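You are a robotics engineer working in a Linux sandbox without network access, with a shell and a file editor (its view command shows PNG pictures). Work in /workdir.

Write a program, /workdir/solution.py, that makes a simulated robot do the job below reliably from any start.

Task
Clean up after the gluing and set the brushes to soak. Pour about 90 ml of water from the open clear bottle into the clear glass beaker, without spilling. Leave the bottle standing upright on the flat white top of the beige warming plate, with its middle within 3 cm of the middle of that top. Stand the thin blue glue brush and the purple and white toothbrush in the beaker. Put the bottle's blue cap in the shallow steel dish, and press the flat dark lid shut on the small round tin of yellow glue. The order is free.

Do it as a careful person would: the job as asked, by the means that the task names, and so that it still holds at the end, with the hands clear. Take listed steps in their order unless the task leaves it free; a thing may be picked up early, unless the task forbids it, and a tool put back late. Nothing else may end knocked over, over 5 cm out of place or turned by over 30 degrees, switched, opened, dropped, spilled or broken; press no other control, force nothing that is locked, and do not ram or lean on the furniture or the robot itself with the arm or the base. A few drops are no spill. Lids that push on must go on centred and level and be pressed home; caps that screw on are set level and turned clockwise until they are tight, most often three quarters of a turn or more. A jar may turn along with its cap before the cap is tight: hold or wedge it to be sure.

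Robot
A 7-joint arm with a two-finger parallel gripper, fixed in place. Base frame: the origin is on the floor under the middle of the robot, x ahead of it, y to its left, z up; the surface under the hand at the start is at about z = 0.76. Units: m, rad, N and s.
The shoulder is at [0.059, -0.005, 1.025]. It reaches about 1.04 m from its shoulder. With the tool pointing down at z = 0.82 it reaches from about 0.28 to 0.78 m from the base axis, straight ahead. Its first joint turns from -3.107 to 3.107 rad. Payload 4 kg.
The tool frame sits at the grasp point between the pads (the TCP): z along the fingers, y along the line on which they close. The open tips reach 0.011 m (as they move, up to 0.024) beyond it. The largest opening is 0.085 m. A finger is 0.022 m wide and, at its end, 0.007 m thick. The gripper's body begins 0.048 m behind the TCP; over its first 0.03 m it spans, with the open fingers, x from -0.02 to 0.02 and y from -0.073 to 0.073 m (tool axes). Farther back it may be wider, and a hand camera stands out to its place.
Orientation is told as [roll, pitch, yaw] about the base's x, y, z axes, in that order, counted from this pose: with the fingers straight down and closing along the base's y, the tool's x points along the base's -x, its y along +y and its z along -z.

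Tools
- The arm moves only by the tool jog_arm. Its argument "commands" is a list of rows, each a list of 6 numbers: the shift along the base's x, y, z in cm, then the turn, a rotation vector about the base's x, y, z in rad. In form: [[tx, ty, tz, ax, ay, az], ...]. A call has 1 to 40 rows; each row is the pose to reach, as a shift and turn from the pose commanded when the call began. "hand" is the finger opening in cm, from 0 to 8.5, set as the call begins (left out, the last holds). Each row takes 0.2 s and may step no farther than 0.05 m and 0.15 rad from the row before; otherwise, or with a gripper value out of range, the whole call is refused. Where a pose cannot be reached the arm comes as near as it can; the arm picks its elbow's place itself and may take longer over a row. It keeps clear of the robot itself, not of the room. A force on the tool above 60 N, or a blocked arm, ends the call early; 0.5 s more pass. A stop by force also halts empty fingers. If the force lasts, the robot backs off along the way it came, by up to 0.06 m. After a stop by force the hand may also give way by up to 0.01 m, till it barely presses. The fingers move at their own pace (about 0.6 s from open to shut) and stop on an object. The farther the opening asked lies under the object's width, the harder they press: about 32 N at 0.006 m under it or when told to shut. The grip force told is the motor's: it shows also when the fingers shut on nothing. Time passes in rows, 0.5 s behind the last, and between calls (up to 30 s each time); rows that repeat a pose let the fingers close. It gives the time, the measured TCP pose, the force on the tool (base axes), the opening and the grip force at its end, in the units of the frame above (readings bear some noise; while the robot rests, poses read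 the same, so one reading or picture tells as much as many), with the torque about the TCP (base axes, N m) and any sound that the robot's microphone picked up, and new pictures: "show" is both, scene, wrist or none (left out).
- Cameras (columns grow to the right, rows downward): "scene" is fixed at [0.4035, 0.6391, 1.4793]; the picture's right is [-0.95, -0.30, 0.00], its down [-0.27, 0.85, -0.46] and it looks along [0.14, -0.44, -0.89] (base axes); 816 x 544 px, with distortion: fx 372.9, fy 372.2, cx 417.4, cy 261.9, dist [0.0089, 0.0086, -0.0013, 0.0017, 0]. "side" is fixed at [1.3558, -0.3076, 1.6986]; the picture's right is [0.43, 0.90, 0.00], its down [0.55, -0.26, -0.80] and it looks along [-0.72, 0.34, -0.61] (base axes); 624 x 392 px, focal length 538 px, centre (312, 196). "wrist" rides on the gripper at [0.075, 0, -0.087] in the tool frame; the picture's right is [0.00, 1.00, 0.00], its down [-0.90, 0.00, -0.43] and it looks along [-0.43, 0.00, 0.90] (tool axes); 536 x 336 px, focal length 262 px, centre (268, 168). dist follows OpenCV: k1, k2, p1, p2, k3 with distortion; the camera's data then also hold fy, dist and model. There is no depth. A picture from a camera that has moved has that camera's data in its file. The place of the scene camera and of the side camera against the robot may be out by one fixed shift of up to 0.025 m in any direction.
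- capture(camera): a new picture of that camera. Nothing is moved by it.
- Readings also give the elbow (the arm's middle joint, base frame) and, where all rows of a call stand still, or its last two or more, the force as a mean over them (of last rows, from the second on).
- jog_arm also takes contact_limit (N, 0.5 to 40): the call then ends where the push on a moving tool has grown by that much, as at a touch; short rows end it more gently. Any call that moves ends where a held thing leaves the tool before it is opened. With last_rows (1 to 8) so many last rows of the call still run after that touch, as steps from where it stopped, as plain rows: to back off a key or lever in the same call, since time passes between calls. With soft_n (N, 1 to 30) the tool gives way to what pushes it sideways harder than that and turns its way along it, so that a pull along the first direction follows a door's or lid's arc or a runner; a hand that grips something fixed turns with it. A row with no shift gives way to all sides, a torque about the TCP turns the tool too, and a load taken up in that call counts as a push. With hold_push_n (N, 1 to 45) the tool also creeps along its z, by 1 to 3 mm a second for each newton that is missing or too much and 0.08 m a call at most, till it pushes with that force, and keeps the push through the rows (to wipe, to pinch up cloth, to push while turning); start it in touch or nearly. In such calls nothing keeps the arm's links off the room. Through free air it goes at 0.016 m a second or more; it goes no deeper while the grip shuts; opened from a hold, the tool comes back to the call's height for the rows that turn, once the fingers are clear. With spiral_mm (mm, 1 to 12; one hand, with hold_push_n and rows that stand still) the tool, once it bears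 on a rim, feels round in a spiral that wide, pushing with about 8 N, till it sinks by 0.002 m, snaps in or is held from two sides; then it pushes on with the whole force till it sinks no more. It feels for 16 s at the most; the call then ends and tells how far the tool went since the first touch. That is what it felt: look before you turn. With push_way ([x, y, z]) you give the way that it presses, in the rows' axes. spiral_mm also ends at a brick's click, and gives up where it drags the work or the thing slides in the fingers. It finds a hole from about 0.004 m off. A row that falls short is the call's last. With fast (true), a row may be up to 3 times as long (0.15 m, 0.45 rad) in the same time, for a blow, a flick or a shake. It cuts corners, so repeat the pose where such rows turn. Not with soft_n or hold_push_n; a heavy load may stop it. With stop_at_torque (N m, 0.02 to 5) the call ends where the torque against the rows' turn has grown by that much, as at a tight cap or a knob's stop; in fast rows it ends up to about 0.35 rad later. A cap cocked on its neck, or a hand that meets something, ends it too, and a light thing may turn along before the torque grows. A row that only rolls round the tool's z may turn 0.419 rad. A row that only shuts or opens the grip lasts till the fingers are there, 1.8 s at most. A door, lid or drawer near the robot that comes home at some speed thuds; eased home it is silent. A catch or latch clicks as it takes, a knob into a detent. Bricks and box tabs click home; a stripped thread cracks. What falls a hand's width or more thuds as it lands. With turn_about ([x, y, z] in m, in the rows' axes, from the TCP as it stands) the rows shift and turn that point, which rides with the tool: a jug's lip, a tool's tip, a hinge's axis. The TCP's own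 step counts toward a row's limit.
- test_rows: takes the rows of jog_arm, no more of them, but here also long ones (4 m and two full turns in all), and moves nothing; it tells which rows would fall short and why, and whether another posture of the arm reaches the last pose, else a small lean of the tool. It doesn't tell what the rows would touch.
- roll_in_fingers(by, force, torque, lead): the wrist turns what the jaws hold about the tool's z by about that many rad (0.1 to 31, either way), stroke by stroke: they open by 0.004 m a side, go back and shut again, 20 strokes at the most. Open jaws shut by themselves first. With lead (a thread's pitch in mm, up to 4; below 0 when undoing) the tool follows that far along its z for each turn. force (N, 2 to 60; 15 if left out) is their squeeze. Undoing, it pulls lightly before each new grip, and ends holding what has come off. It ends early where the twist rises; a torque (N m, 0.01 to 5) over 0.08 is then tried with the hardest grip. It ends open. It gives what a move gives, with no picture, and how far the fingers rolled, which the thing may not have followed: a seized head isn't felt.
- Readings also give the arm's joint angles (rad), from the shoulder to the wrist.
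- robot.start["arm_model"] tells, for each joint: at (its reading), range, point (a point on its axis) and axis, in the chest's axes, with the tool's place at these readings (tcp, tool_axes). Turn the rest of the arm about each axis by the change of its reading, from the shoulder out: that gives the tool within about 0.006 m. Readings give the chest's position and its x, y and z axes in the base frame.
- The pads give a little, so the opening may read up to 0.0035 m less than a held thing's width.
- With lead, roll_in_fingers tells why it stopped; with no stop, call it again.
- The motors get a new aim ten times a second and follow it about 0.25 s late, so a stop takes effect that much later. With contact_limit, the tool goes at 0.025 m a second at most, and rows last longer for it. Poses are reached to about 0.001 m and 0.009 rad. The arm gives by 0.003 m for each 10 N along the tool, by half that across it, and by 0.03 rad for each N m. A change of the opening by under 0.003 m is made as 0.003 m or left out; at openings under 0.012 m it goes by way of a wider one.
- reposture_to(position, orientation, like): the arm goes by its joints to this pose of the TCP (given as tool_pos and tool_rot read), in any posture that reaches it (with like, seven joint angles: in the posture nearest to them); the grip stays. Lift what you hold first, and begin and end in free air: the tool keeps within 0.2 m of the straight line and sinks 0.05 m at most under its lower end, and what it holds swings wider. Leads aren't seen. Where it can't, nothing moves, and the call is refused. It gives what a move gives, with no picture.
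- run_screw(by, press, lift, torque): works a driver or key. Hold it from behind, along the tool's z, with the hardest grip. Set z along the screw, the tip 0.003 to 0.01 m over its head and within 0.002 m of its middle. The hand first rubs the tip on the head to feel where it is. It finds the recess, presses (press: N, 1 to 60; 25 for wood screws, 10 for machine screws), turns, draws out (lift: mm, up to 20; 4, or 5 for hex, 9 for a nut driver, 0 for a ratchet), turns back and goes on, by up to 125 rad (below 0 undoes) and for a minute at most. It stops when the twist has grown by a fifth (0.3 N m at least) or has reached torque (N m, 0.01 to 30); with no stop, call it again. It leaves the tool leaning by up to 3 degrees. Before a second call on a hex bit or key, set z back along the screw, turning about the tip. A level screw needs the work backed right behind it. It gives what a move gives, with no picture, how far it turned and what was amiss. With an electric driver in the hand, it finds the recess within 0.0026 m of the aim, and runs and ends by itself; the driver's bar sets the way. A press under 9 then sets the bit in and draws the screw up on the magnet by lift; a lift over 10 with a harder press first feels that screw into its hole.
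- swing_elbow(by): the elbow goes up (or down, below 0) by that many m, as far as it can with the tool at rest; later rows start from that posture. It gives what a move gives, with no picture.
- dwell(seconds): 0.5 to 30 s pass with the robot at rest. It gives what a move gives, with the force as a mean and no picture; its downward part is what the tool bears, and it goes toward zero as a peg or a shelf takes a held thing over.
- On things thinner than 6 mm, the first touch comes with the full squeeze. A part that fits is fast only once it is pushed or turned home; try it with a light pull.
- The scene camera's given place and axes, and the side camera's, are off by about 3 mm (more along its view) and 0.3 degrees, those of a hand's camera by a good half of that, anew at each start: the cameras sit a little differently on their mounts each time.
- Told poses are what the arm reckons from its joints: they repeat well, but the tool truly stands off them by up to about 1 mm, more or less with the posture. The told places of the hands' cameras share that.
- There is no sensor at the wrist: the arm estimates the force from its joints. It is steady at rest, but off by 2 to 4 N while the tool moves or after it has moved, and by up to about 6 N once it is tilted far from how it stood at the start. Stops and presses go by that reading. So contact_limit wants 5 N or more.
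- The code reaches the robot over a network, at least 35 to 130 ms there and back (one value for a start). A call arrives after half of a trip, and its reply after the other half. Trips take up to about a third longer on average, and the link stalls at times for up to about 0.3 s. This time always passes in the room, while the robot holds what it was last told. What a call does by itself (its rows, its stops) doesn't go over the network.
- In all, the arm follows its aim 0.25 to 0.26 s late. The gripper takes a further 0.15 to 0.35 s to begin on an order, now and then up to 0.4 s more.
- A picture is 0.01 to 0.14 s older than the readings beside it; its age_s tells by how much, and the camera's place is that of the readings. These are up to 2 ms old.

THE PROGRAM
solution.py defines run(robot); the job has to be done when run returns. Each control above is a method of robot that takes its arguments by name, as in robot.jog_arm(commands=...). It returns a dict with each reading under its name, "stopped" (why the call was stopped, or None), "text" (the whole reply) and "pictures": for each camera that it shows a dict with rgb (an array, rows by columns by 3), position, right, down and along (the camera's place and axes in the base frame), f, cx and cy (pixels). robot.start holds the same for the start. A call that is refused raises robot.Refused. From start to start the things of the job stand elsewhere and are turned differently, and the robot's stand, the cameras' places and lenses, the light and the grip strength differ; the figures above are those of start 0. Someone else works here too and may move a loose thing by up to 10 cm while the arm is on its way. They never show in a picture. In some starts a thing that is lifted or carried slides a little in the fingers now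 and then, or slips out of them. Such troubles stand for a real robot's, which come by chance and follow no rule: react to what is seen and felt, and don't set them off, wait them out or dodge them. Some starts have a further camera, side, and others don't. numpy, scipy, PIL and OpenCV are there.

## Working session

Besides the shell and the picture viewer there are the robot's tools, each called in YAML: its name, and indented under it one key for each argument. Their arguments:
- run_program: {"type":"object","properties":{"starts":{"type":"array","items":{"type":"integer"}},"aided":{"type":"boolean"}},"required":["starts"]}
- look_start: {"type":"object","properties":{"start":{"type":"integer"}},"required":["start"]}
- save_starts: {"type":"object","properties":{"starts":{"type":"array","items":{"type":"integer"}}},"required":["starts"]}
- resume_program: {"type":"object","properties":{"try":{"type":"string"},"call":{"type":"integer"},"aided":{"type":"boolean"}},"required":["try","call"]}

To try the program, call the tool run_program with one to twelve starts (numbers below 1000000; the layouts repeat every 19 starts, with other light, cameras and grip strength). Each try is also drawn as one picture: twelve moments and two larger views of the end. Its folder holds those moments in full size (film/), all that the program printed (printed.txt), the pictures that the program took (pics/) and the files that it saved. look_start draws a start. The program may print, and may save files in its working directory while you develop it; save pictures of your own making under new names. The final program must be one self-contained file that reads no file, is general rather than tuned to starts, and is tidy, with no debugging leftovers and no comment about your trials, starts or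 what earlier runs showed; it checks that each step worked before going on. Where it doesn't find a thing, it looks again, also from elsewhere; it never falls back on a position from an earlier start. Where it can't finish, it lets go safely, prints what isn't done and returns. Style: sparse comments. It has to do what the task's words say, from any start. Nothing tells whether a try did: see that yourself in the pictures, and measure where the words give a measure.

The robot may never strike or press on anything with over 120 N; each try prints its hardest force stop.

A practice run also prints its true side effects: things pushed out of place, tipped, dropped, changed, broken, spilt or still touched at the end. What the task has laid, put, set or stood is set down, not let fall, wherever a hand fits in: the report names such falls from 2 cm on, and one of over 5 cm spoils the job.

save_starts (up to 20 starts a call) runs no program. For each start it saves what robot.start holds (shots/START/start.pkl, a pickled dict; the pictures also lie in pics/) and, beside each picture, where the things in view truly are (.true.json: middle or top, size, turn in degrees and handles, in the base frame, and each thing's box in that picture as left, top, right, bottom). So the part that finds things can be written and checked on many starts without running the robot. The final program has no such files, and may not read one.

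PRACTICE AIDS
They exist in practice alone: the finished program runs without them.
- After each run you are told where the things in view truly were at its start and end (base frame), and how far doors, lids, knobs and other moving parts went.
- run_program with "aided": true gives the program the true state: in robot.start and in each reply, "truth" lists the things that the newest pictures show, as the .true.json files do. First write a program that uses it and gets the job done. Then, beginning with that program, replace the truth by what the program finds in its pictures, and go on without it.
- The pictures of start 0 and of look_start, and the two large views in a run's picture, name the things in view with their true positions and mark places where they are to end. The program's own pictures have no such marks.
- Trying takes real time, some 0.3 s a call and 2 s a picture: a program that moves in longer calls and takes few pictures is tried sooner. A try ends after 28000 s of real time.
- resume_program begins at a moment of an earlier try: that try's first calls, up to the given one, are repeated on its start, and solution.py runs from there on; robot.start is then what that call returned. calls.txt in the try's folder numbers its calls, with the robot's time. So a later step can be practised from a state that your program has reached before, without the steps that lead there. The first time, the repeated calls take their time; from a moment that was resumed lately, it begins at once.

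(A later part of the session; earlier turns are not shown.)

```bash
cd /workdir && ls -la . src exp && wc -l src/*.py
```

```text
.:
total 1040
drwxr-xr-x 10 agent agent   4096 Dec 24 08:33 .
drwxr-xr-x 22 root  root    4096 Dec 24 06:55 ..
drwxr-xr-x  2 agent agent   4096 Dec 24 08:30 __pycache__
-rwxr-xr-x  1 agent agent     77 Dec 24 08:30 b.sh
-rwxr-xr-x  1 agent agent     97 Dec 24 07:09 build.sh
-rw-r--r--  1 agent agent   3117 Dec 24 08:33 dry.py
drwxr-xr-x  2 agent agent   4096 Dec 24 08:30 exp
-rw-r--r--  1 agent agent   1444 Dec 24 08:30 fake.py
-rw-r--r--  1 agent agent 896970 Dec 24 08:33 fix.pkl
-rw-r--r--  1 agent agent    958 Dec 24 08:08 lib.py
-rw-r--r--  1 agent agent    655 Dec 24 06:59 mont.py
drwxr-xr-x  2 agent agent   4096 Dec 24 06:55 pics
drwxr-xr-x 31 agent agent   4096 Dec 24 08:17 runs
drwxr-xr-x 21 agent agent   4096 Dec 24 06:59 shots
-rw-r--r--  1 agent agent    539 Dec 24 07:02 show.py
-rw-r--r--  1 agent agent  50666 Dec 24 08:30 solution.py
drwxr-xr-x  2 agent agent   4096 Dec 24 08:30 src
drwxr-xr-x  3 agent agent   4096 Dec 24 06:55 start0
-rw-r--r--  1 agent agent    801 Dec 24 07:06 t1.py
-rw-r--r--  1 agent agent   1385 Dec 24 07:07 t2.py
-rw-r--r--  1 agent agent    608 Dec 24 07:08 t3.py
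-rw-r--r--  1 agent agent    838 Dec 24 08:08 t4.py
-rw-r--r--  1 agent agent   1335 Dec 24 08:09 t5.py
-rw-r--r--  1 agent agent   1179 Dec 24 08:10 t6.py
-rw-r--r--  1 agent agent   1084 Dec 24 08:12 t7.py
-rw-r--r--  1 agent agent   1100 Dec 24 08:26 t8.py
-rw-r--r--  1 agent agent    576 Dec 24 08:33 t9.py
drwxr-xr-x  2 agent agent   4096 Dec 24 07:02 v
-rw-r--r--  1 agent agent    581 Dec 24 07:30 zoom.py

exp:
total 52
drwxr-xr-x  2 agent agent 4096 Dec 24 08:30 .
drwxr-xr-x 10 agent agent 4096 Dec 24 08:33 ..
-rw-r--r--  1 agent agent 2254 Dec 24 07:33 dev.py
-rw-r--r--  1 agent agent 1077 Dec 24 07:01 e1.py
-rw-r--r--  1 agent agent 1215 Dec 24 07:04 e2.py
-rw-r--r--  1 agent agent 3103 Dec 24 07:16 e3.py
-rw-r--r--  1 agent agent  732 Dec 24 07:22 e4.py
-rw-r--r--  1 agent agent  568 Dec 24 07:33 e5.py
-rw-r--r--  1 agent agent  746 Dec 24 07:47 e6.py
-rw-r--r--  1 agent agent 2074 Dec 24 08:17 e7.py
-rw-r--r--  1 agent agent 1694 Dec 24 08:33 e8.py
-rw-r--r--  1 agent agent 3557 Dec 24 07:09 old_c_arm.py
-rw-r--r--  1 agent agent  506 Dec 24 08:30 r1.py

src:
total 72
drwxr-xr-x  2 agent agent  4096 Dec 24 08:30 .
drwxr-xr-x 10 agent agent  4096 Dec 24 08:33 ..
-rw-r--r--  1 agent agent  3426 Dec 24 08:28 a_head.py
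-rw-r--r--  1 agent agent  6618 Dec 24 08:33 b_kin.py
-rw-r--r--  1 agent agent  4537 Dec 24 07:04 base0.py
-rw-r--r--  1 agent agent  4881 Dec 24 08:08 c_view.py
-rw-r--r--  1 agent agent 11908 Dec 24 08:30 d_find.py
-rw-r--r--  1 agent agent  5755 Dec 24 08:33 e_arm.py
-rw-r--r--  1 agent agent 14109 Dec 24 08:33 f_job.py
  124 src/a_head.py
  117 src/b_kin.py
   99 src/base0.py
  105 src/c_view.py
  236 src/d_find.py
  120 src/e_arm.py
  323 src/f_job.py
 1124 total
```

```bash
cd /workdir && cat src/a_head.py src/b_kin.py src/c_view.py
```

```text
"""Pour the rinse water, park the bottle, soak the brushes, put the cap away and shut the glue tin."""
from collections import namedtuple

import cv2
import numpy as np
from scipy import ndimage, optimize, signal
from scipy.spatial.transform import Rotation

TABLE = 0.76
UP = np.array([0.0, 0.0, 1.0])
TOOL_DOWN = np.diag([-1.0, 1.0, -1.0])
POLE = np.array([-0.035, 0.158])
CAMERA_AT = np.array([0.075, 0.0, -0.087])
CAMERA_TILT = 0.4456
CAMERA_AXES = np.array([[0.0, 1.0, 0.0], [-0.9024, 0.0, -0.431], [-0.431, 0.0, 0.9024]])


class Failed(Exception):
    """A step did not work."""


# ---------------------------------------------------------------- geometry

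def turn(vector):
    vector = np.asarray(vector, float)
    return Rotation.from_rotvec(vector.reshape(-1, 3)).as_matrix().reshape(vector.shape[:-1] + (3, 3))


def turn_of(matrix):
    return Rotation.from_matrix(matrix.reshape(-1, 3, 3)).as_rotvec().reshape(matrix.shape[:-1])


def about_z(angle):
    return turn(np.multiply.outer(angle, UP))


def about_y(angle):
    return turn(np.multiply.outer(angle, [0.0, 1.0, 0.0]))


def heading(angle):
    return np.stack([np.cos(angle), np.sin(angle), np.zeros_like(angle, float)], -1)


def bearing(vector):
    return np.arctan2(vector[..., 1], vector[..., 0])


def wrap(angle):
    return (angle + np.pi) % (2 * np.pi) - np.pi


def norm(vector):
    return np.linalg.norm(vector, axis=-1)


def unit(vector):
    return vector / np.maximum(norm(vector), 1e-12)[..., None]


def apply(matrix, vector):
    return (matrix @ np.asarray(vector, float)[..., None])[..., 0]


def flipped(matrix):
    return np.swapaxes(matrix, -1, -2)


def at_height(xy, height):
    return np.array([xy[0], xy[1], TABLE]) + np.multiply.outer(height, UP)


def hand_frame(head, lean):
    """Tool axes with the camera on the side of `head` and the fingers leaning that way."""
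    return about_z(head) @ about_y(-np.asarray(lean, float)) @ np.diag([1.0, -1.0, -1.0])


def grid(*axes):
    return [a.ravel() for a in np.meshgrid(*axes, indexing="ij")]


def between(a, b, count):
    """Poses on the straight way from a to b, without a itself."""
    spin = turn_of(b[1] @ flipped(a[1]))
    return [(a[0] + (b[0] - a[0]) * s, turn(spin * s) @ a[1]) for s in np.arange(1, count + 1) / count]


def line(a, b, step=0.04, angle=0.12):
    spin = norm(turn_of(b[1] @ flipped(a[1])))
    return between(a, b, max(1, int(np.ceil(max(np.max(norm(b[0] - a[0])) / step, np.max(spin) / angle)))))


def route(poses, step=0.04, angle=0.12):
    return [poses[0]] + [p for a, b in zip(poses, poses[1:]) for p in line(a, b, step, angle)]


def raised(pose, by):
    return pose[0] + np.multiply.outer(by, UP), pose[1]


def backed(pose, by):
    return pose[0] - by * pose[1][..., 2], pose[1]


def shifted(pose, xy):
    return pose[0] + [xy[0], xy[1], 0], pose[1]


def compose(a, b):
    return a[0] + apply(a[1], b[0]), a[1] @ b[1]


def inverse(pose):
    return -apply(flipped(pose[1]), pose[0]), flipped(pose[1])


def take(pose, index):
    return pose[0][index] if pose[0].ndim > 1 else pose[0], pose[1][index] if pose[1].ndim > 2 else pose[1]


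def sighting(frame, point, depth, right=0.0, up=0.0):
    """The tool pose from which the hand camera sees the point that far off its middle."""
    ray = np.stack(np.broadcast_arrays(right, -up, 1.0), -1) @ CAMERA_AXES
    return point - apply(frame, CAMERA_AT + depth * ray), frame

# ---------------------------------------------------------------- arm model

class Kinematics:
    """Works on many postures at once."""

    def __init__(self, start):
        model, chest = start["arm_model"], np.array(start["chest position"])
        self.at, self.limits = np.array(model["at"]), np.array(model["range"])
        self.points, self.axes = np.array(model["point"]) + chest, unit(np.array(model["axis"], float))
        self.tcp, self.frame = np.array(model["tcp"]) + chest, np.array(model["tool_axes"]).T
        self.skew = np.array([np.cross(np.eye(3), a) for a in self.axes])
        self.shoulder = np.r_[self.points[0, :2], self.points[1, 2]]
        self.lengths = norm(np.diff([self.shoulder, self.points[3], self.points[5], self.tcp], axis=0))

    def forward(self, q):
        sine, versine = np.sin(q - self.at)[..., None, None], 1 - np.cos(q - self.at)[..., None, None]
        turns = np.eye(3) + sine * self.skew + versine * (self.skew @ self.skew)
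        frame, shift = np.broadcast_to(np.eye(3), (len(q), 3, 3)), np.zeros((len(q), 3))
        points, axes = np.empty((len(q), 7, 3)), np.empty((len(q), 7, 3))
        for j in range(7):
            points[:, j], axes[:, j] = frame @ self.points[j] + shift, frame @ self.axes[j]
            frame = frame @ turns[:, j]
            shift = points[:, j] - frame @ self.points[j]
        return frame @ self.tcp + shift, frame @ self.frame, points, axes

    def track(self, q, pose, rounds=3):
        """Least joint motion to the pose, as the arm's own controller makes it."""
        for n in range(rounds + 1):
            tcp, frame, points, axes = self.forward(q)
            spin = 0.5 * np.cross(flipped(frame), flipped(np.broadcast_to(pose[1], frame.shape))).sum(1)
            error = np.concatenate([pose[0] - tcp, 0.3 * spin], -1)
            if n == rounds:
                return q, norm(error), points
            jacobian = np.concatenate([np.cross(axes, tcp[:, None] - points), 0.3 * axes], -1)
            step = apply(jacobian, np.linalg.solve(flipped(jacobian) @ jacobian + 2e-5 * np.eye(6), error[..., None])[..., 0])
            q = q + step * np.minimum(1, 0.5 / np.maximum(np.abs(step).max(1), 1e-9))[:, None]

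    def posture(self, pose, swivel):
        """Joint angles for the pose with the elbow swung out of the upright plane by `swivel`."""
        upper, fore, hand = self.lengths
        reach = pose[0] - hand * pose[1][..., 2] - self.shoulder
        reach = np.broadcast_to(reach, (len(swivel), 3))
        way, length = unit(reach), np.clip(norm(reach), 0.15, upper + fore - 1e-3)
        along = (upper ** 2 - fore ** 2 + length ** 2) / (2 * length)
        out = apply(turn(way * swivel[:, None]), unit(UP - way * way[:, 2:]))
        elbow = way * along[:, None] + out * np.sqrt(upper ** 2 - along ** 2)[:, None]
        side = np.where(np.cos(bearing(elbow) - bearing(reach)) < 0, -1, 1)
        q1, q2 = bearing(elbow * side[:, None]), side * np.arccos(elbow[:, 2] / upper)
        frame = about_z(q1) @ about_y(q2)
        forearm = apply(flipped(frame), unit(reach - elbow))
        q3, q4 = -bearing(forearm), np.arccos(forearm[:, 2])
        rest = flipped(frame @ about_z(-q3) @ about_y(q4)) @ pose[1] @ about_z(np.pi)
        q5, q6 = -bearing(rest[..., 2]), np.arccos(np.clip(rest[:, 2, 2], -1, 1))
        q7 = -np.arctan2(rest[:, 2, 1], -rest[:, 2, 0])
        return self.track(np.stack([q1, q2, q3, q4, q5, q6, q7], -1), pose, 4)[0]

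    def slack(self, q):
        return np.minimum(q - self.limits[:, 0], self.limits[:, 1] - q).min(-1)


def tip_reach(gap):
    """How far the finger tips stand beyond the TCP."""
    return np.sqrt(0.057 ** 2 - (gap / 2 - 0.005) ** 2) - 0.0322


def hand_balls(gap):
    """Balls (x, y, z, radius in the tool frame) that cover the hand."""
    tip, half = tip_reach(gap), gap / 2
    balls = [(0, 0, z, 0.046) for z in (-0.115, -0.15, -0.19, -0.23, -0.27)]
    balls += [(0, 0, -0.075, 0.028), (0.055, 0, -0.11, 0.018), (0, 0, -0.31, 0.062)]
    for s in (-1, 1):
        balls += [(x, s * (half + 0.004), tip - z, 0.006) for x in (-0.006, 0.006) for z in (0.006, 0.016, 0.027)]
        balls += [(0, s * (half + 0.014), tip - 0.044, 0.018), (0, s * (half / 2 + 0.033), tip / 2 - 0.061, 0.021),
                  (0, s * (half / 4 + 0.043), -0.076, 0.022), (0, s * 0.028, -0.08, 0.028),
                  (0.079, s * 0.011, -0.091, 0.022), (-0.044, s * 0.011, -0.091, 0.023),
                  (0.06, s * 0.031, -0.14, 0.023), (0.06, s * 0.01, -0.14, 0.023)]
    return np.array(balls)


class Room:
    """What stands on the bench: fixtures as a field of distances, loose things as upright cylinders."""

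    def __init__(self):
        self.cylinders, self.field, self.low, self.cell = {}, np.ones((2, 2, 2)), np.zeros(3), 0.005

    def furnish(self, patch, heights):
        heights = ndimage.maximum_filter(heights, 2)[::2, ::2]
        self.low, self.cell = at_height(patch.low, 0.0), 2 * patch.cell
        if heights.any():
            empty = heights[..., None] <= np.arange(0, 0.4, self.cell)
            self.field = ndimage.distance_transform_edt(empty, sampling=self.cell).astype(np.float32)

    def clearance(self, centres, radii, skip=()):
        index = np.moveaxis((centres - self.low) / self.cell, -1, 0)
        gap = ndimage.map_coordinates(self.field, index, order=1, mode="nearest")
        for name, parts in self.cylinders.items():
            for xy, radius, top in parts if name not in skip else ():
                flat = np.hypot(centres[..., 0] - xy[0], centres[..., 1] - xy[1]) - radius
                high = centres[..., 2] - TABLE - top
                outside = np.hypot(np.maximum(flat, 0), np.maximum(high, 0))
                gap = np.minimum(gap, outside + np.minimum(np.maximum(flat, high), 0))
        return (gap - radii).min(-1)

    def hand_clearance(self, pose, balls, skip=()):
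        centres = pose[0][..., None, :] + balls[:, :3] @ flipped(pose[1])
        big = balls[:, 3] > 0.015
        floor = (centres[..., big, 2] - balls[big, 3]).min(-1) - TABLE + 0.01
        return np.minimum(self.clearance(centres, balls[:, 3], skip), floor)

    def arm_clearance(self, points):
        s = np.linspace(0, 1, 6)[:, None]
        upper = points[:, 1, None] * (1 - s[2:]) + points[:, 3, None] * s[2:]
        fore = points[:, 3, None] * (1 - s[1:]) + points[:, 5, None] * s[1:]
        centres = np.concatenate([upper, fore], 1)
        pole = norm(centres[..., :2] - POLE).min(1) - 0.11
        return np.min([self.clearance(centres, 0.06, ["arm"]), centres[..., 2].min(1) - TABLE - 0.16, pole], 0)


# ---------------------------------------------------------------- pictures

class Patch:
    """A level grid over the bench; rows run along x, columns along y."""

    def __init__(self, low, high, cell):
        self.low, self.cell = np.array(low, float), cell
        self.shape = tuple(np.round((np.array(high) - self.low) / cell).astype(int) + 1)

    @classmethod
    def around(cls, xy, half, cell):
        return cls(np.array(xy[:2]) - half, np.array(xy[:2]) + half, cell)

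    def place(self, index):
        return self.low + np.array(index, float) * self.cell

    def places(self):
        return self.place(np.moveaxis(np.indices(self.shape), 0, -1))

    def peak(self, score):
        """Place and value of the highest score, between the cells."""
        index = np.array(np.unravel_index(np.argmax(score), score.shape))
        near = np.pad(score, 1, mode="edge")[index[0]:index[0] + 3, index[1]:index[1] + 3]
        shift = [0.5 * (a - c) / min(a - 2 * b + c, -1e-9) for a, b, c in (near[:, 1], near[1])]
        return self.place(index + np.clip(shift, -0.5, 0.5)), float(near[1, 1])


class View:
    """A picture of the hand camera, without the fingers."""

    def __init__(self, picture, pose, gap):
        self.rgb = np.ascontiguousarray(picture["rgb"]).astype(np.float32)
        self.position = np.array(picture["position"], float)
        axes = np.array([picture["right"], picture["down"], picture["along"]], float)
        self.focal = picture["f"]
        lens = np.array([[self.focal, 0, picture["cx"] - 0.5], [0, self.focal, picture["cy"] - 0.5], [0, 0, 1]])
        self.matrix = lens @ axes
        self.free = np.ones(self.rgb.shape[:2], np.float32)
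        for outline in finger_outlines(gap):
            self.hide(pose[0] + outline @ pose[1].T)

    def hide(self, points):
        cv2.fillConvexPoly(self.free, cv2.convexHull(np.round(self.pixels(points)).astype(np.int32)), 0)

    def pixels(self, points):
        local = (points - self.position) @ self.matrix.T
        return local[..., :2] / np.maximum(local[..., 2:], 1e-3)

    def flat(self, image, patch, height):
        """The picture as it would lie on a level plane at that height."""
        origin = at_height(patch.low, height) - self.position
        warp = self.matrix @ np.array([[0, patch.cell, 0], [patch.cell, 0, 0], origin]).T
        return cv2.warpPerspective(image, warp, patch.shape[::-1], flags=cv2.INTER_LINEAR | cv2.WARP_INVERSE_MAP)

    def seen(self, patch, height):
        return (self.flat(self.free, patch, height) > 0.99).astype(np.float32)

    def at(self, image, points):
        pixels = self.pixels(points).astype(np.float32).reshape(-1, points.shape[-2], 2)
        values = cv2.remap(image, pixels[..., 0], pixels[..., 1], cv2.INTER_LINEAR)
        return values.reshape(points.shape[:-1] + image.shape[2:])


def finger_outlines(gap):
    tip, half = tip_reach(gap), gap / 2
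    parts = [(0.013, half - 0.002, half + 0.01, tip - 0.04, tip + 0.002),
             (0.015, half - 0.002, half + 0.03, tip - 0.052, tip - 0.036),
             (0.021, half * 0.8, half + 0.04, -0.065, tip - 0.053), (0.02, 0, 0.06, -0.08, -0.06)]
    return [np.stack(grid([-x, x], [s * a, s * b], [c, d]), -1) for x, a, b, c, d in parts for s in (-1, 1)]


def edge_field(image, floor):
    """Twice the direction of the edge at each cell, as a vector that is long where the edge is clear."""
    dx, dy = (cv2.Scharr(image, -1, a, 1 - a, scale=1 / 32) for a in (0, 1))
    xx, yy, xy = (cv2.GaussianBlur((a * b).mean(-1), (0, 0), 0.8) for a, b in ((dx, dx), (dy, dy), (dx, dy)))
    return (xx - yy) / (xx + yy + floor ** 2), 2 * xy / (xx + yy + floor ** 2)


def ring_kernel(radius, cell, width=0.7):
    size = int(radius / cell) + 3
    x, y = np.mgrid[-size:size + 1, -size:size + 1]
    weight = np.exp(-0.5 * ((np.hypot(x, y) - radius / cell) / width) ** 2)
    return (weight / weight.sum()).astype(np.float32), 2 * np.arctan2(y, x).astype(np.float32)


def spread(image, kernel):
    return cv2.filter2D(image, -1, kernel, borderType=cv2.BORDER_CONSTANT)


def ring_votes(views, patch, radius, height, floor=2.0):
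    """Sum over the views of how well a level ring about each cell lies on edges, and the number of those views."""
    weight, angle = ring_kernel(radius, patch.cell)
    total, count = np.zeros(patch.shape, np.float32), np.zeros(patch.shape, np.float32)
    for view in views:
        seen = cv2.erode(view.seen(patch, height), np.ones((5, 5)))
        if not seen.any():
            continue
        box = ndimage.find_objects(seen.astype(int))[0]
        cosine, sine = edge_field(view.flat(view.rgb, patch, height)[box], floor)
        seen = seen[box]
        total[box] += spread(cosine * seen, weight * np.cos(angle)) + spread(sine * seen, weight * np.sin(angle))
        count[box] += spread(seen, weight)
    return total, count
```

```bash
cd /workdir && cat src/d_find.py
```

```text
# ---------------------------------------------------------------- finding things

def ramp(value, low, high):
    return np.clip((value - low) / (high - low), 0, 1)


def blue(r, g, b):
    return ramp((b - g) / (b + 30), 0.08, 0.24) * ramp(g - r, -5, 5)


def purple(r, g, b):
    return ramp((np.minimum(r, b) - g) / (b + 30), 0.05, 0.18) * ramp(b - r, -10, 10)


def yellow(r, g, b):
    return ramp((g - b) / (g + 30), 0.12, 0.26)


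def dull(r, g, b):
    return ramp((np.maximum(r, b) - np.minimum(r, b)) / (g + 30), 0.26, 0.16) * ramp(g, 200, 140)


def beige(r, g, b):
    return ramp((g - b) / (g + 30), 0.02, 0.06) * ramp(np.abs(r - g) / (g + 30), 0.12, 0.07) * ramp(g, 70, 110)


def white(r, g, b):
    return ramp(np.abs(r - b) / (g + 30), 0.16, 0.1) * ramp(g, 90, 130) * (1 - beige(r, g, b))


Round = namedtuple("Round", "radius height rings colour least")
Stick = namedtuple("Stick", "length handle width colour")

# Rings are (radius, height, weight). Lengths of a stick count from the end of its handle.
ROUND = {
    "pot": Round(0.041, 0.098, [(0.0395, 0.095, 0.6), (0.0405, 0.005, 0.4)], None, 0.42),
    "cap": Round(0.0235, 0.026, [(0.0235, 0.026, 1.0)], blue, 0.35),
    "tin": Round(0.03, 0.02, [(0.028, 0.018, 1.0)], yellow, 0.35),
    "lid": Round(0.0315, 0.008, [(0.0318, 0.0065, 1.0)], dull, 0.4),
    "dish": Round(0.051, 0.028, [(0.0505, 0.026, 0.5), (0.042, 0.008, 0.5)], None, 0.35),
    "bottle": Round(0.035, 0.136, [(0.017, 0.136, 0.6), (0.034, 0.088, 0.25), (0.0175, 0.112, 0.15)], None, 0.3),
    "beaker": Round(0.037, 0.095, [(0.0335, 0.094, 0.75), (0.033, 0.001, 0.25)], None, 0.22),
}
STICK = {"glue brush": Stick(0.138, 0.1, 0.011, blue), "toothbrush": Stick(0.181, 0.104, 0.013, purple)}
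PLATE_HALF, PLATE_HEIGHT = (0.1, 0.055), 0.074


def colour_map(views, patch, colour, height):
    """How much of the colour the views agree on at each cell of a level plane."""
    total, count = np.zeros(patch.shape, np.float32), np.zeros(patch.shape, np.float32)
    for view in views:
        total += view.flat(colour(*np.moveaxis(view.rgb, -1, 0)) * view.free, patch, height)
        count += view.flat(view.free, patch, height)
    return total / np.maximum(count, 0.5)


def round_score(views, patch, kind, lift=0.0, coloured=True):
    score = 0
    for radius, height, weight in kind.rings:
        total, count = ring_votes(views, patch, radius, height + lift)
        score = score + weight * total / np.maximum(count + min(0.15 * (len(views) - 1), 0.7), 0.75)
    if kind.colour and coloured:
        disc = np.ones((int(1.2 * kind.radius / patch.cell),) * 2, np.float32)
        score = score * ramp(spread(colour_map(views, patch, kind.colour, kind.height + lift), disc / disc.size), -0.1, 0.5)
    return score


def bar_kernel(cell, angle, inner, outer):
    """Mean over a turned rectangle, and over the frame between it and a larger one."""
    size = int(np.hypot(*outer) / cell) + 2
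    x, y = np.mgrid[-size:size + 1, -size:size + 1] * cell
    u, v = np.abs(x * np.cos(angle) + y * np.sin(angle)), np.abs(y * np.cos(angle) - x * np.sin(angle))
    core, whole = (ramp(a - u, -cell / 2, cell / 2) * ramp(b - v, -cell / 2, cell / 2) for a, b in (inner, outer))
    return (core / core.sum()).astype(np.float32), ((whole - core) / (whole - core).sum()).astype(np.float32)


def best_bar(patch, inside, around, inner, outer, angles):
    found = []
    for angle in angles:
        core, frame = bar_kernel(patch.cell, angle, inner, outer)
        xy, score = patch.peak(spread(inside, core) + spread(around, frame))
        found.append((score, angle, xy))
    return max(found, key=lambda f: f[0])


def find_bar(views, patch, maps, inner, outer):
    """Score, angle and middle of a rectangle: first roughly, then on a finer grid."""
    _, angle, xy = best_bar(patch, *maps(patch), inner, outer, np.arange(0, np.pi, 0.09))
    near = Patch.around(xy, outer[0] + 0.02, patch.cell / 2)
    return best_bar(near, *maps(near), inner, outer, angle + np.arange(-0.07, 0.071, 0.01))


def find_stick(views, patch, kind):
    """Score, end of the handle and the bearing from there to the bristles."""
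    def maps(where):
        share = colour_map(views, where, kind.colour, 0.008)
        bridge = cv2.getStructuringElement(cv2.MORPH_ELLIPSE, (int(0.005 / where.cell) * 2 + 1,) * 2)
        return cv2.morphologyEx(share, cv2.MORPH_CLOSE, bridge), -share

    inner = np.array([kind.handle, kind.width]) / 2
    score, angle, xy = find_bar(views, patch, maps, inner, inner + [0.01, 0.006])

    def neck_contrast(way):
        along, across = np.meshgrid(inner[0] + np.arange(0.004, 0.036, 0.002), [0, -0.012, 0.012])
        points = at_height(xy, 0.008) + along[..., None] * heading(way) + across[..., None] * heading(way + np.pi / 2)
        colours = [v.at(v.rgb, points) for v in views if v.at(v.free, points).min() > 0.5]
        return np.median([np.minimum(norm(c[0] - c[1]), norm(c[0] - c[2])).mean() for c in colours]) if colours else np.nan

    ends = np.array([neck_contrast(angle), neck_contrast(angle + np.pi)])
    angle += np.pi * np.argmax(np.nan_to_num(ends, nan=20.0))
    return score, xy - inner[0] * heading(angle)[:2], angle


def find_plate(views, patch):
    def maps(where):
        return [0.5 * colour_map(views, where, colour, PLATE_HEIGHT) for colour in (white, beige)]

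    return find_bar(views, patch, maps, np.array(PLATE_HALF), np.array(PLATE_HALF) + 0.01)


def height_map(views, patch, tallest=0.2):
    """Height at which the views agree on the texture of each cell, unless its rays are better explained elsewhere."""
    textures = []
    for view in views:
        grey = np.log(view.rgb.mean(-1) + 20)
        detail = cv2.GaussianBlur(grey, (0, 0), 1.0) - cv2.GaussianBlur(grey, (0, 0), 3.0)
        free = cv2.erode(view.free, np.ones((7, 7)))
        detail = detail / np.sqrt(cv2.GaussianBlur(detail ** 2, (0, 0), 3.0) + 0.035 ** 2) * free
        textures.append(np.dstack([detail, detail ** 2, free]))
    best, heights = np.zeros(patch.shape, np.float32), np.zeros(patch.shape, np.float32)
    for height in np.arange(0, tallest, 0.004):
        total, power, count = cv2.split(sum(v.flat(t, patch, height) for v, t in zip(views, textures)))
        pairs, square = (cv2.GaussianBlur(a, (0, 0), 2.0) for a in (total ** 2 - power, count * (count - 1)))
        agreement = pairs / (square + 5)
        heights[agreement > best] = height
        best = np.maximum(best, agreement)
    sure = best > 0.2
    points, score, votes = np.c_[patch.places()[sure], TABLE + heights[sure]], best[sure], np.zeros(sure.sum())
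    for view in views:
        column, row = np.round(view.pixels(points)).astype(int).T
        inside = (column >= 0) & (column < view.free.shape[1]) & (row >= 0) & (row < view.free.shape[0])
        pixel, strongest = (row[inside], column[inside]), np.zeros_like(view.free)
        np.maximum.at(strongest, pixel, score[inside])
        first = score[inside] > 0.7 * cv2.dilate(strongest, np.ones((5, 5)))[pixel]
        votes[inside] += view.free[pixel] * (first - 0.5)
    sure[sure] = votes > 0
    return heights * sure


def find_wall(views, patch, heights):
    """Middle, facing, half length and top of the tall straight board, followed along its top for as long as its colour lasts."""
    points, tops = patch.places()[heights > 0.14], heights[heights > 0.14]
    if len(points) < 60:
        return None
    trials = [(a, np.histogram(points @ heading(a)[:2], np.arange(-1.5, 1.5, 0.004))) for a in np.arange(-1.57, 1.57, 0.02)]
    angle, (counts, edges) = max(trials, key=lambda t: ndimage.uniform_filter1d(t[1][0] * 1.0, 3).max())
    across, along = heading(angle)[:2], heading(angle + np.pi / 2)[:2]
    offset = edges[np.argmax(ndimage.uniform_filter1d(counts * 1.0, 3))] + 0.002
    own = np.abs(points @ across - offset) < 0.012
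    offset -= np.sign(offset) * 0.006
    top, sure = np.median(tops[own]), points[own] @ along
    steps = np.arange(-1.0, 1.0, 0.005)
    line_points = np.c_[offset * across + steps[:, None] * along, np.full(len(steps), TABLE + top - 0.008)]
    colours = np.array([v.at(v.rgb, line_points) for v in views]) + 10
    seen = np.array([v.at(v.free, line_points) > 0.99 for v in views])
    hues = colours / colours.sum(-1, keepdims=True)
    known = np.abs(steps[:, None] - sure).min(1) < 0.005
    alike = (norm(hues - np.median(hues[seen & known], 0)) < 0.05) & seen
    goes_on = ndimage.uniform_filter1d((alike.sum(0) + 0.1) / (seen.sum(0) + 0.1), 7) > 0.5
    parts, _ = ndimage.label(goes_on | known)
    span = steps[np.isin(parts, parts[np.searchsorted(steps, np.percentile(sure, [10, 30, 50, 70, 90]))]) & (parts > 0)]
    return offset * across + (span.min() + span.max()) / 2 * along, angle, np.ptp(span) / 2, top


def filled(heights, cell, bridge):
    """Closes the outlines in a height map to solid shapes and drops specks."""
    solid, link = np.zeros_like(heights), np.ones((int(bridge / cell),) * 2)
    for level in np.arange(0.014, heights.max(), 0.008):
        tall = heights > level
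        parts, _ = ndimage.label(cv2.dilate(tall.astype(np.uint8), link))
        for n, box in enumerate(ndimage.find_objects(parts), 1):
            cells = np.argwhere(tall[box] & (parts[box] == n)) + [box[0].start, box[1].start]
            if len(cells) * cell ** 2 > 6e-5:
                cv2.fillConvexPoly(solid, cv2.convexHull(cells[:, ::-1].astype(np.int32)), float(level) + 0.006)
    return solid


def fixtures(views, patch, movable, near):
    """Heights of all that stands about, but for the `movable` circles. The board is sought at x under `near`."""
    heights, places = height_map(views, patch), patch.places()
    apart = np.min([norm(places - xy) - radius for xy, radius in movable], 0)
    heights[apart < 0.012] = 0
    wall = find_wall(views, patch, heights * (places[..., 0] < near))
    if wall is None:
        return filled(heights, patch.cell, 0.02)
    middle, angle, half, top = wall
    ahead, aside = (places - middle) @ heading(angle)[:2], np.abs((places - middle) @ heading(angle + np.pi / 2)[:2])
    board = (ahead < 0.006) & (ahead > -0.03) & (aside < half + 0.015)
    sockets = (ahead > 0) & (ahead < 0.042) & (aside < half - 0.015)
    plugs = filled(np.minimum(heights, top) * sockets * (ahead > 0.012), patch.cell, 0.005)
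    return np.max([filled(heights * (ahead > 0.045), patch.cell, 0.02), board * (top + 0.028), plugs,
                   sockets * (apart > 0.04) * (top - 0.02)], 0)


# ---------------------------------------------------------------- things in the hand and in the beaker

def circle(radius, height, count=48):
    return radius * heading(np.arange(count) * 2 * np.pi / count) + height * UP


def narrow_down(score, spans, rounds=4, count=9):
    """Best offset within the spans, by ever finer grids. `score` also gets the number of the round."""
    best, spans = np.zeros(len(spans)), np.array(spans, float)
    for n in range(rounds):
        trials = best + np.stack(grid(*[np.linspace(-s, s, count) for s in spans]), -1)
        values = score(trials, n)
        best, spans = trials[np.argmax(values)], spans * 0.35
    return best, float(values.max())


def slid(pose, tool, offsets):
    """Poses of a held thing that has slid along the pads and turned about the line between them."""
    spin = turn(offsets[..., 2:] * tool[1][:, 1])
    pivot = apply(tool[1], offsets[..., :2] @ [[1.0, 0, 0], [0, 0, 1.0]]) + pose[0]
    return pivot, spin @ pose[1]


def ring_fit(view, fields, pose, radius):
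    """How well the rings about the poses lie on edges."""
    points = pose[0][:, None] + circle(radius, 0.0) @ flipped(pose[1])
    pixels = view.pixels(points)
    normal = 2 * bearing(np.roll(pixels, 1, 1) - np.roll(pixels, -1, 1))
    cosine, sine = np.moveaxis(view.at(fields, points), -1, 0)
    return (sine * np.sin(normal) - cosine * np.cos(normal)).mean(1)
```

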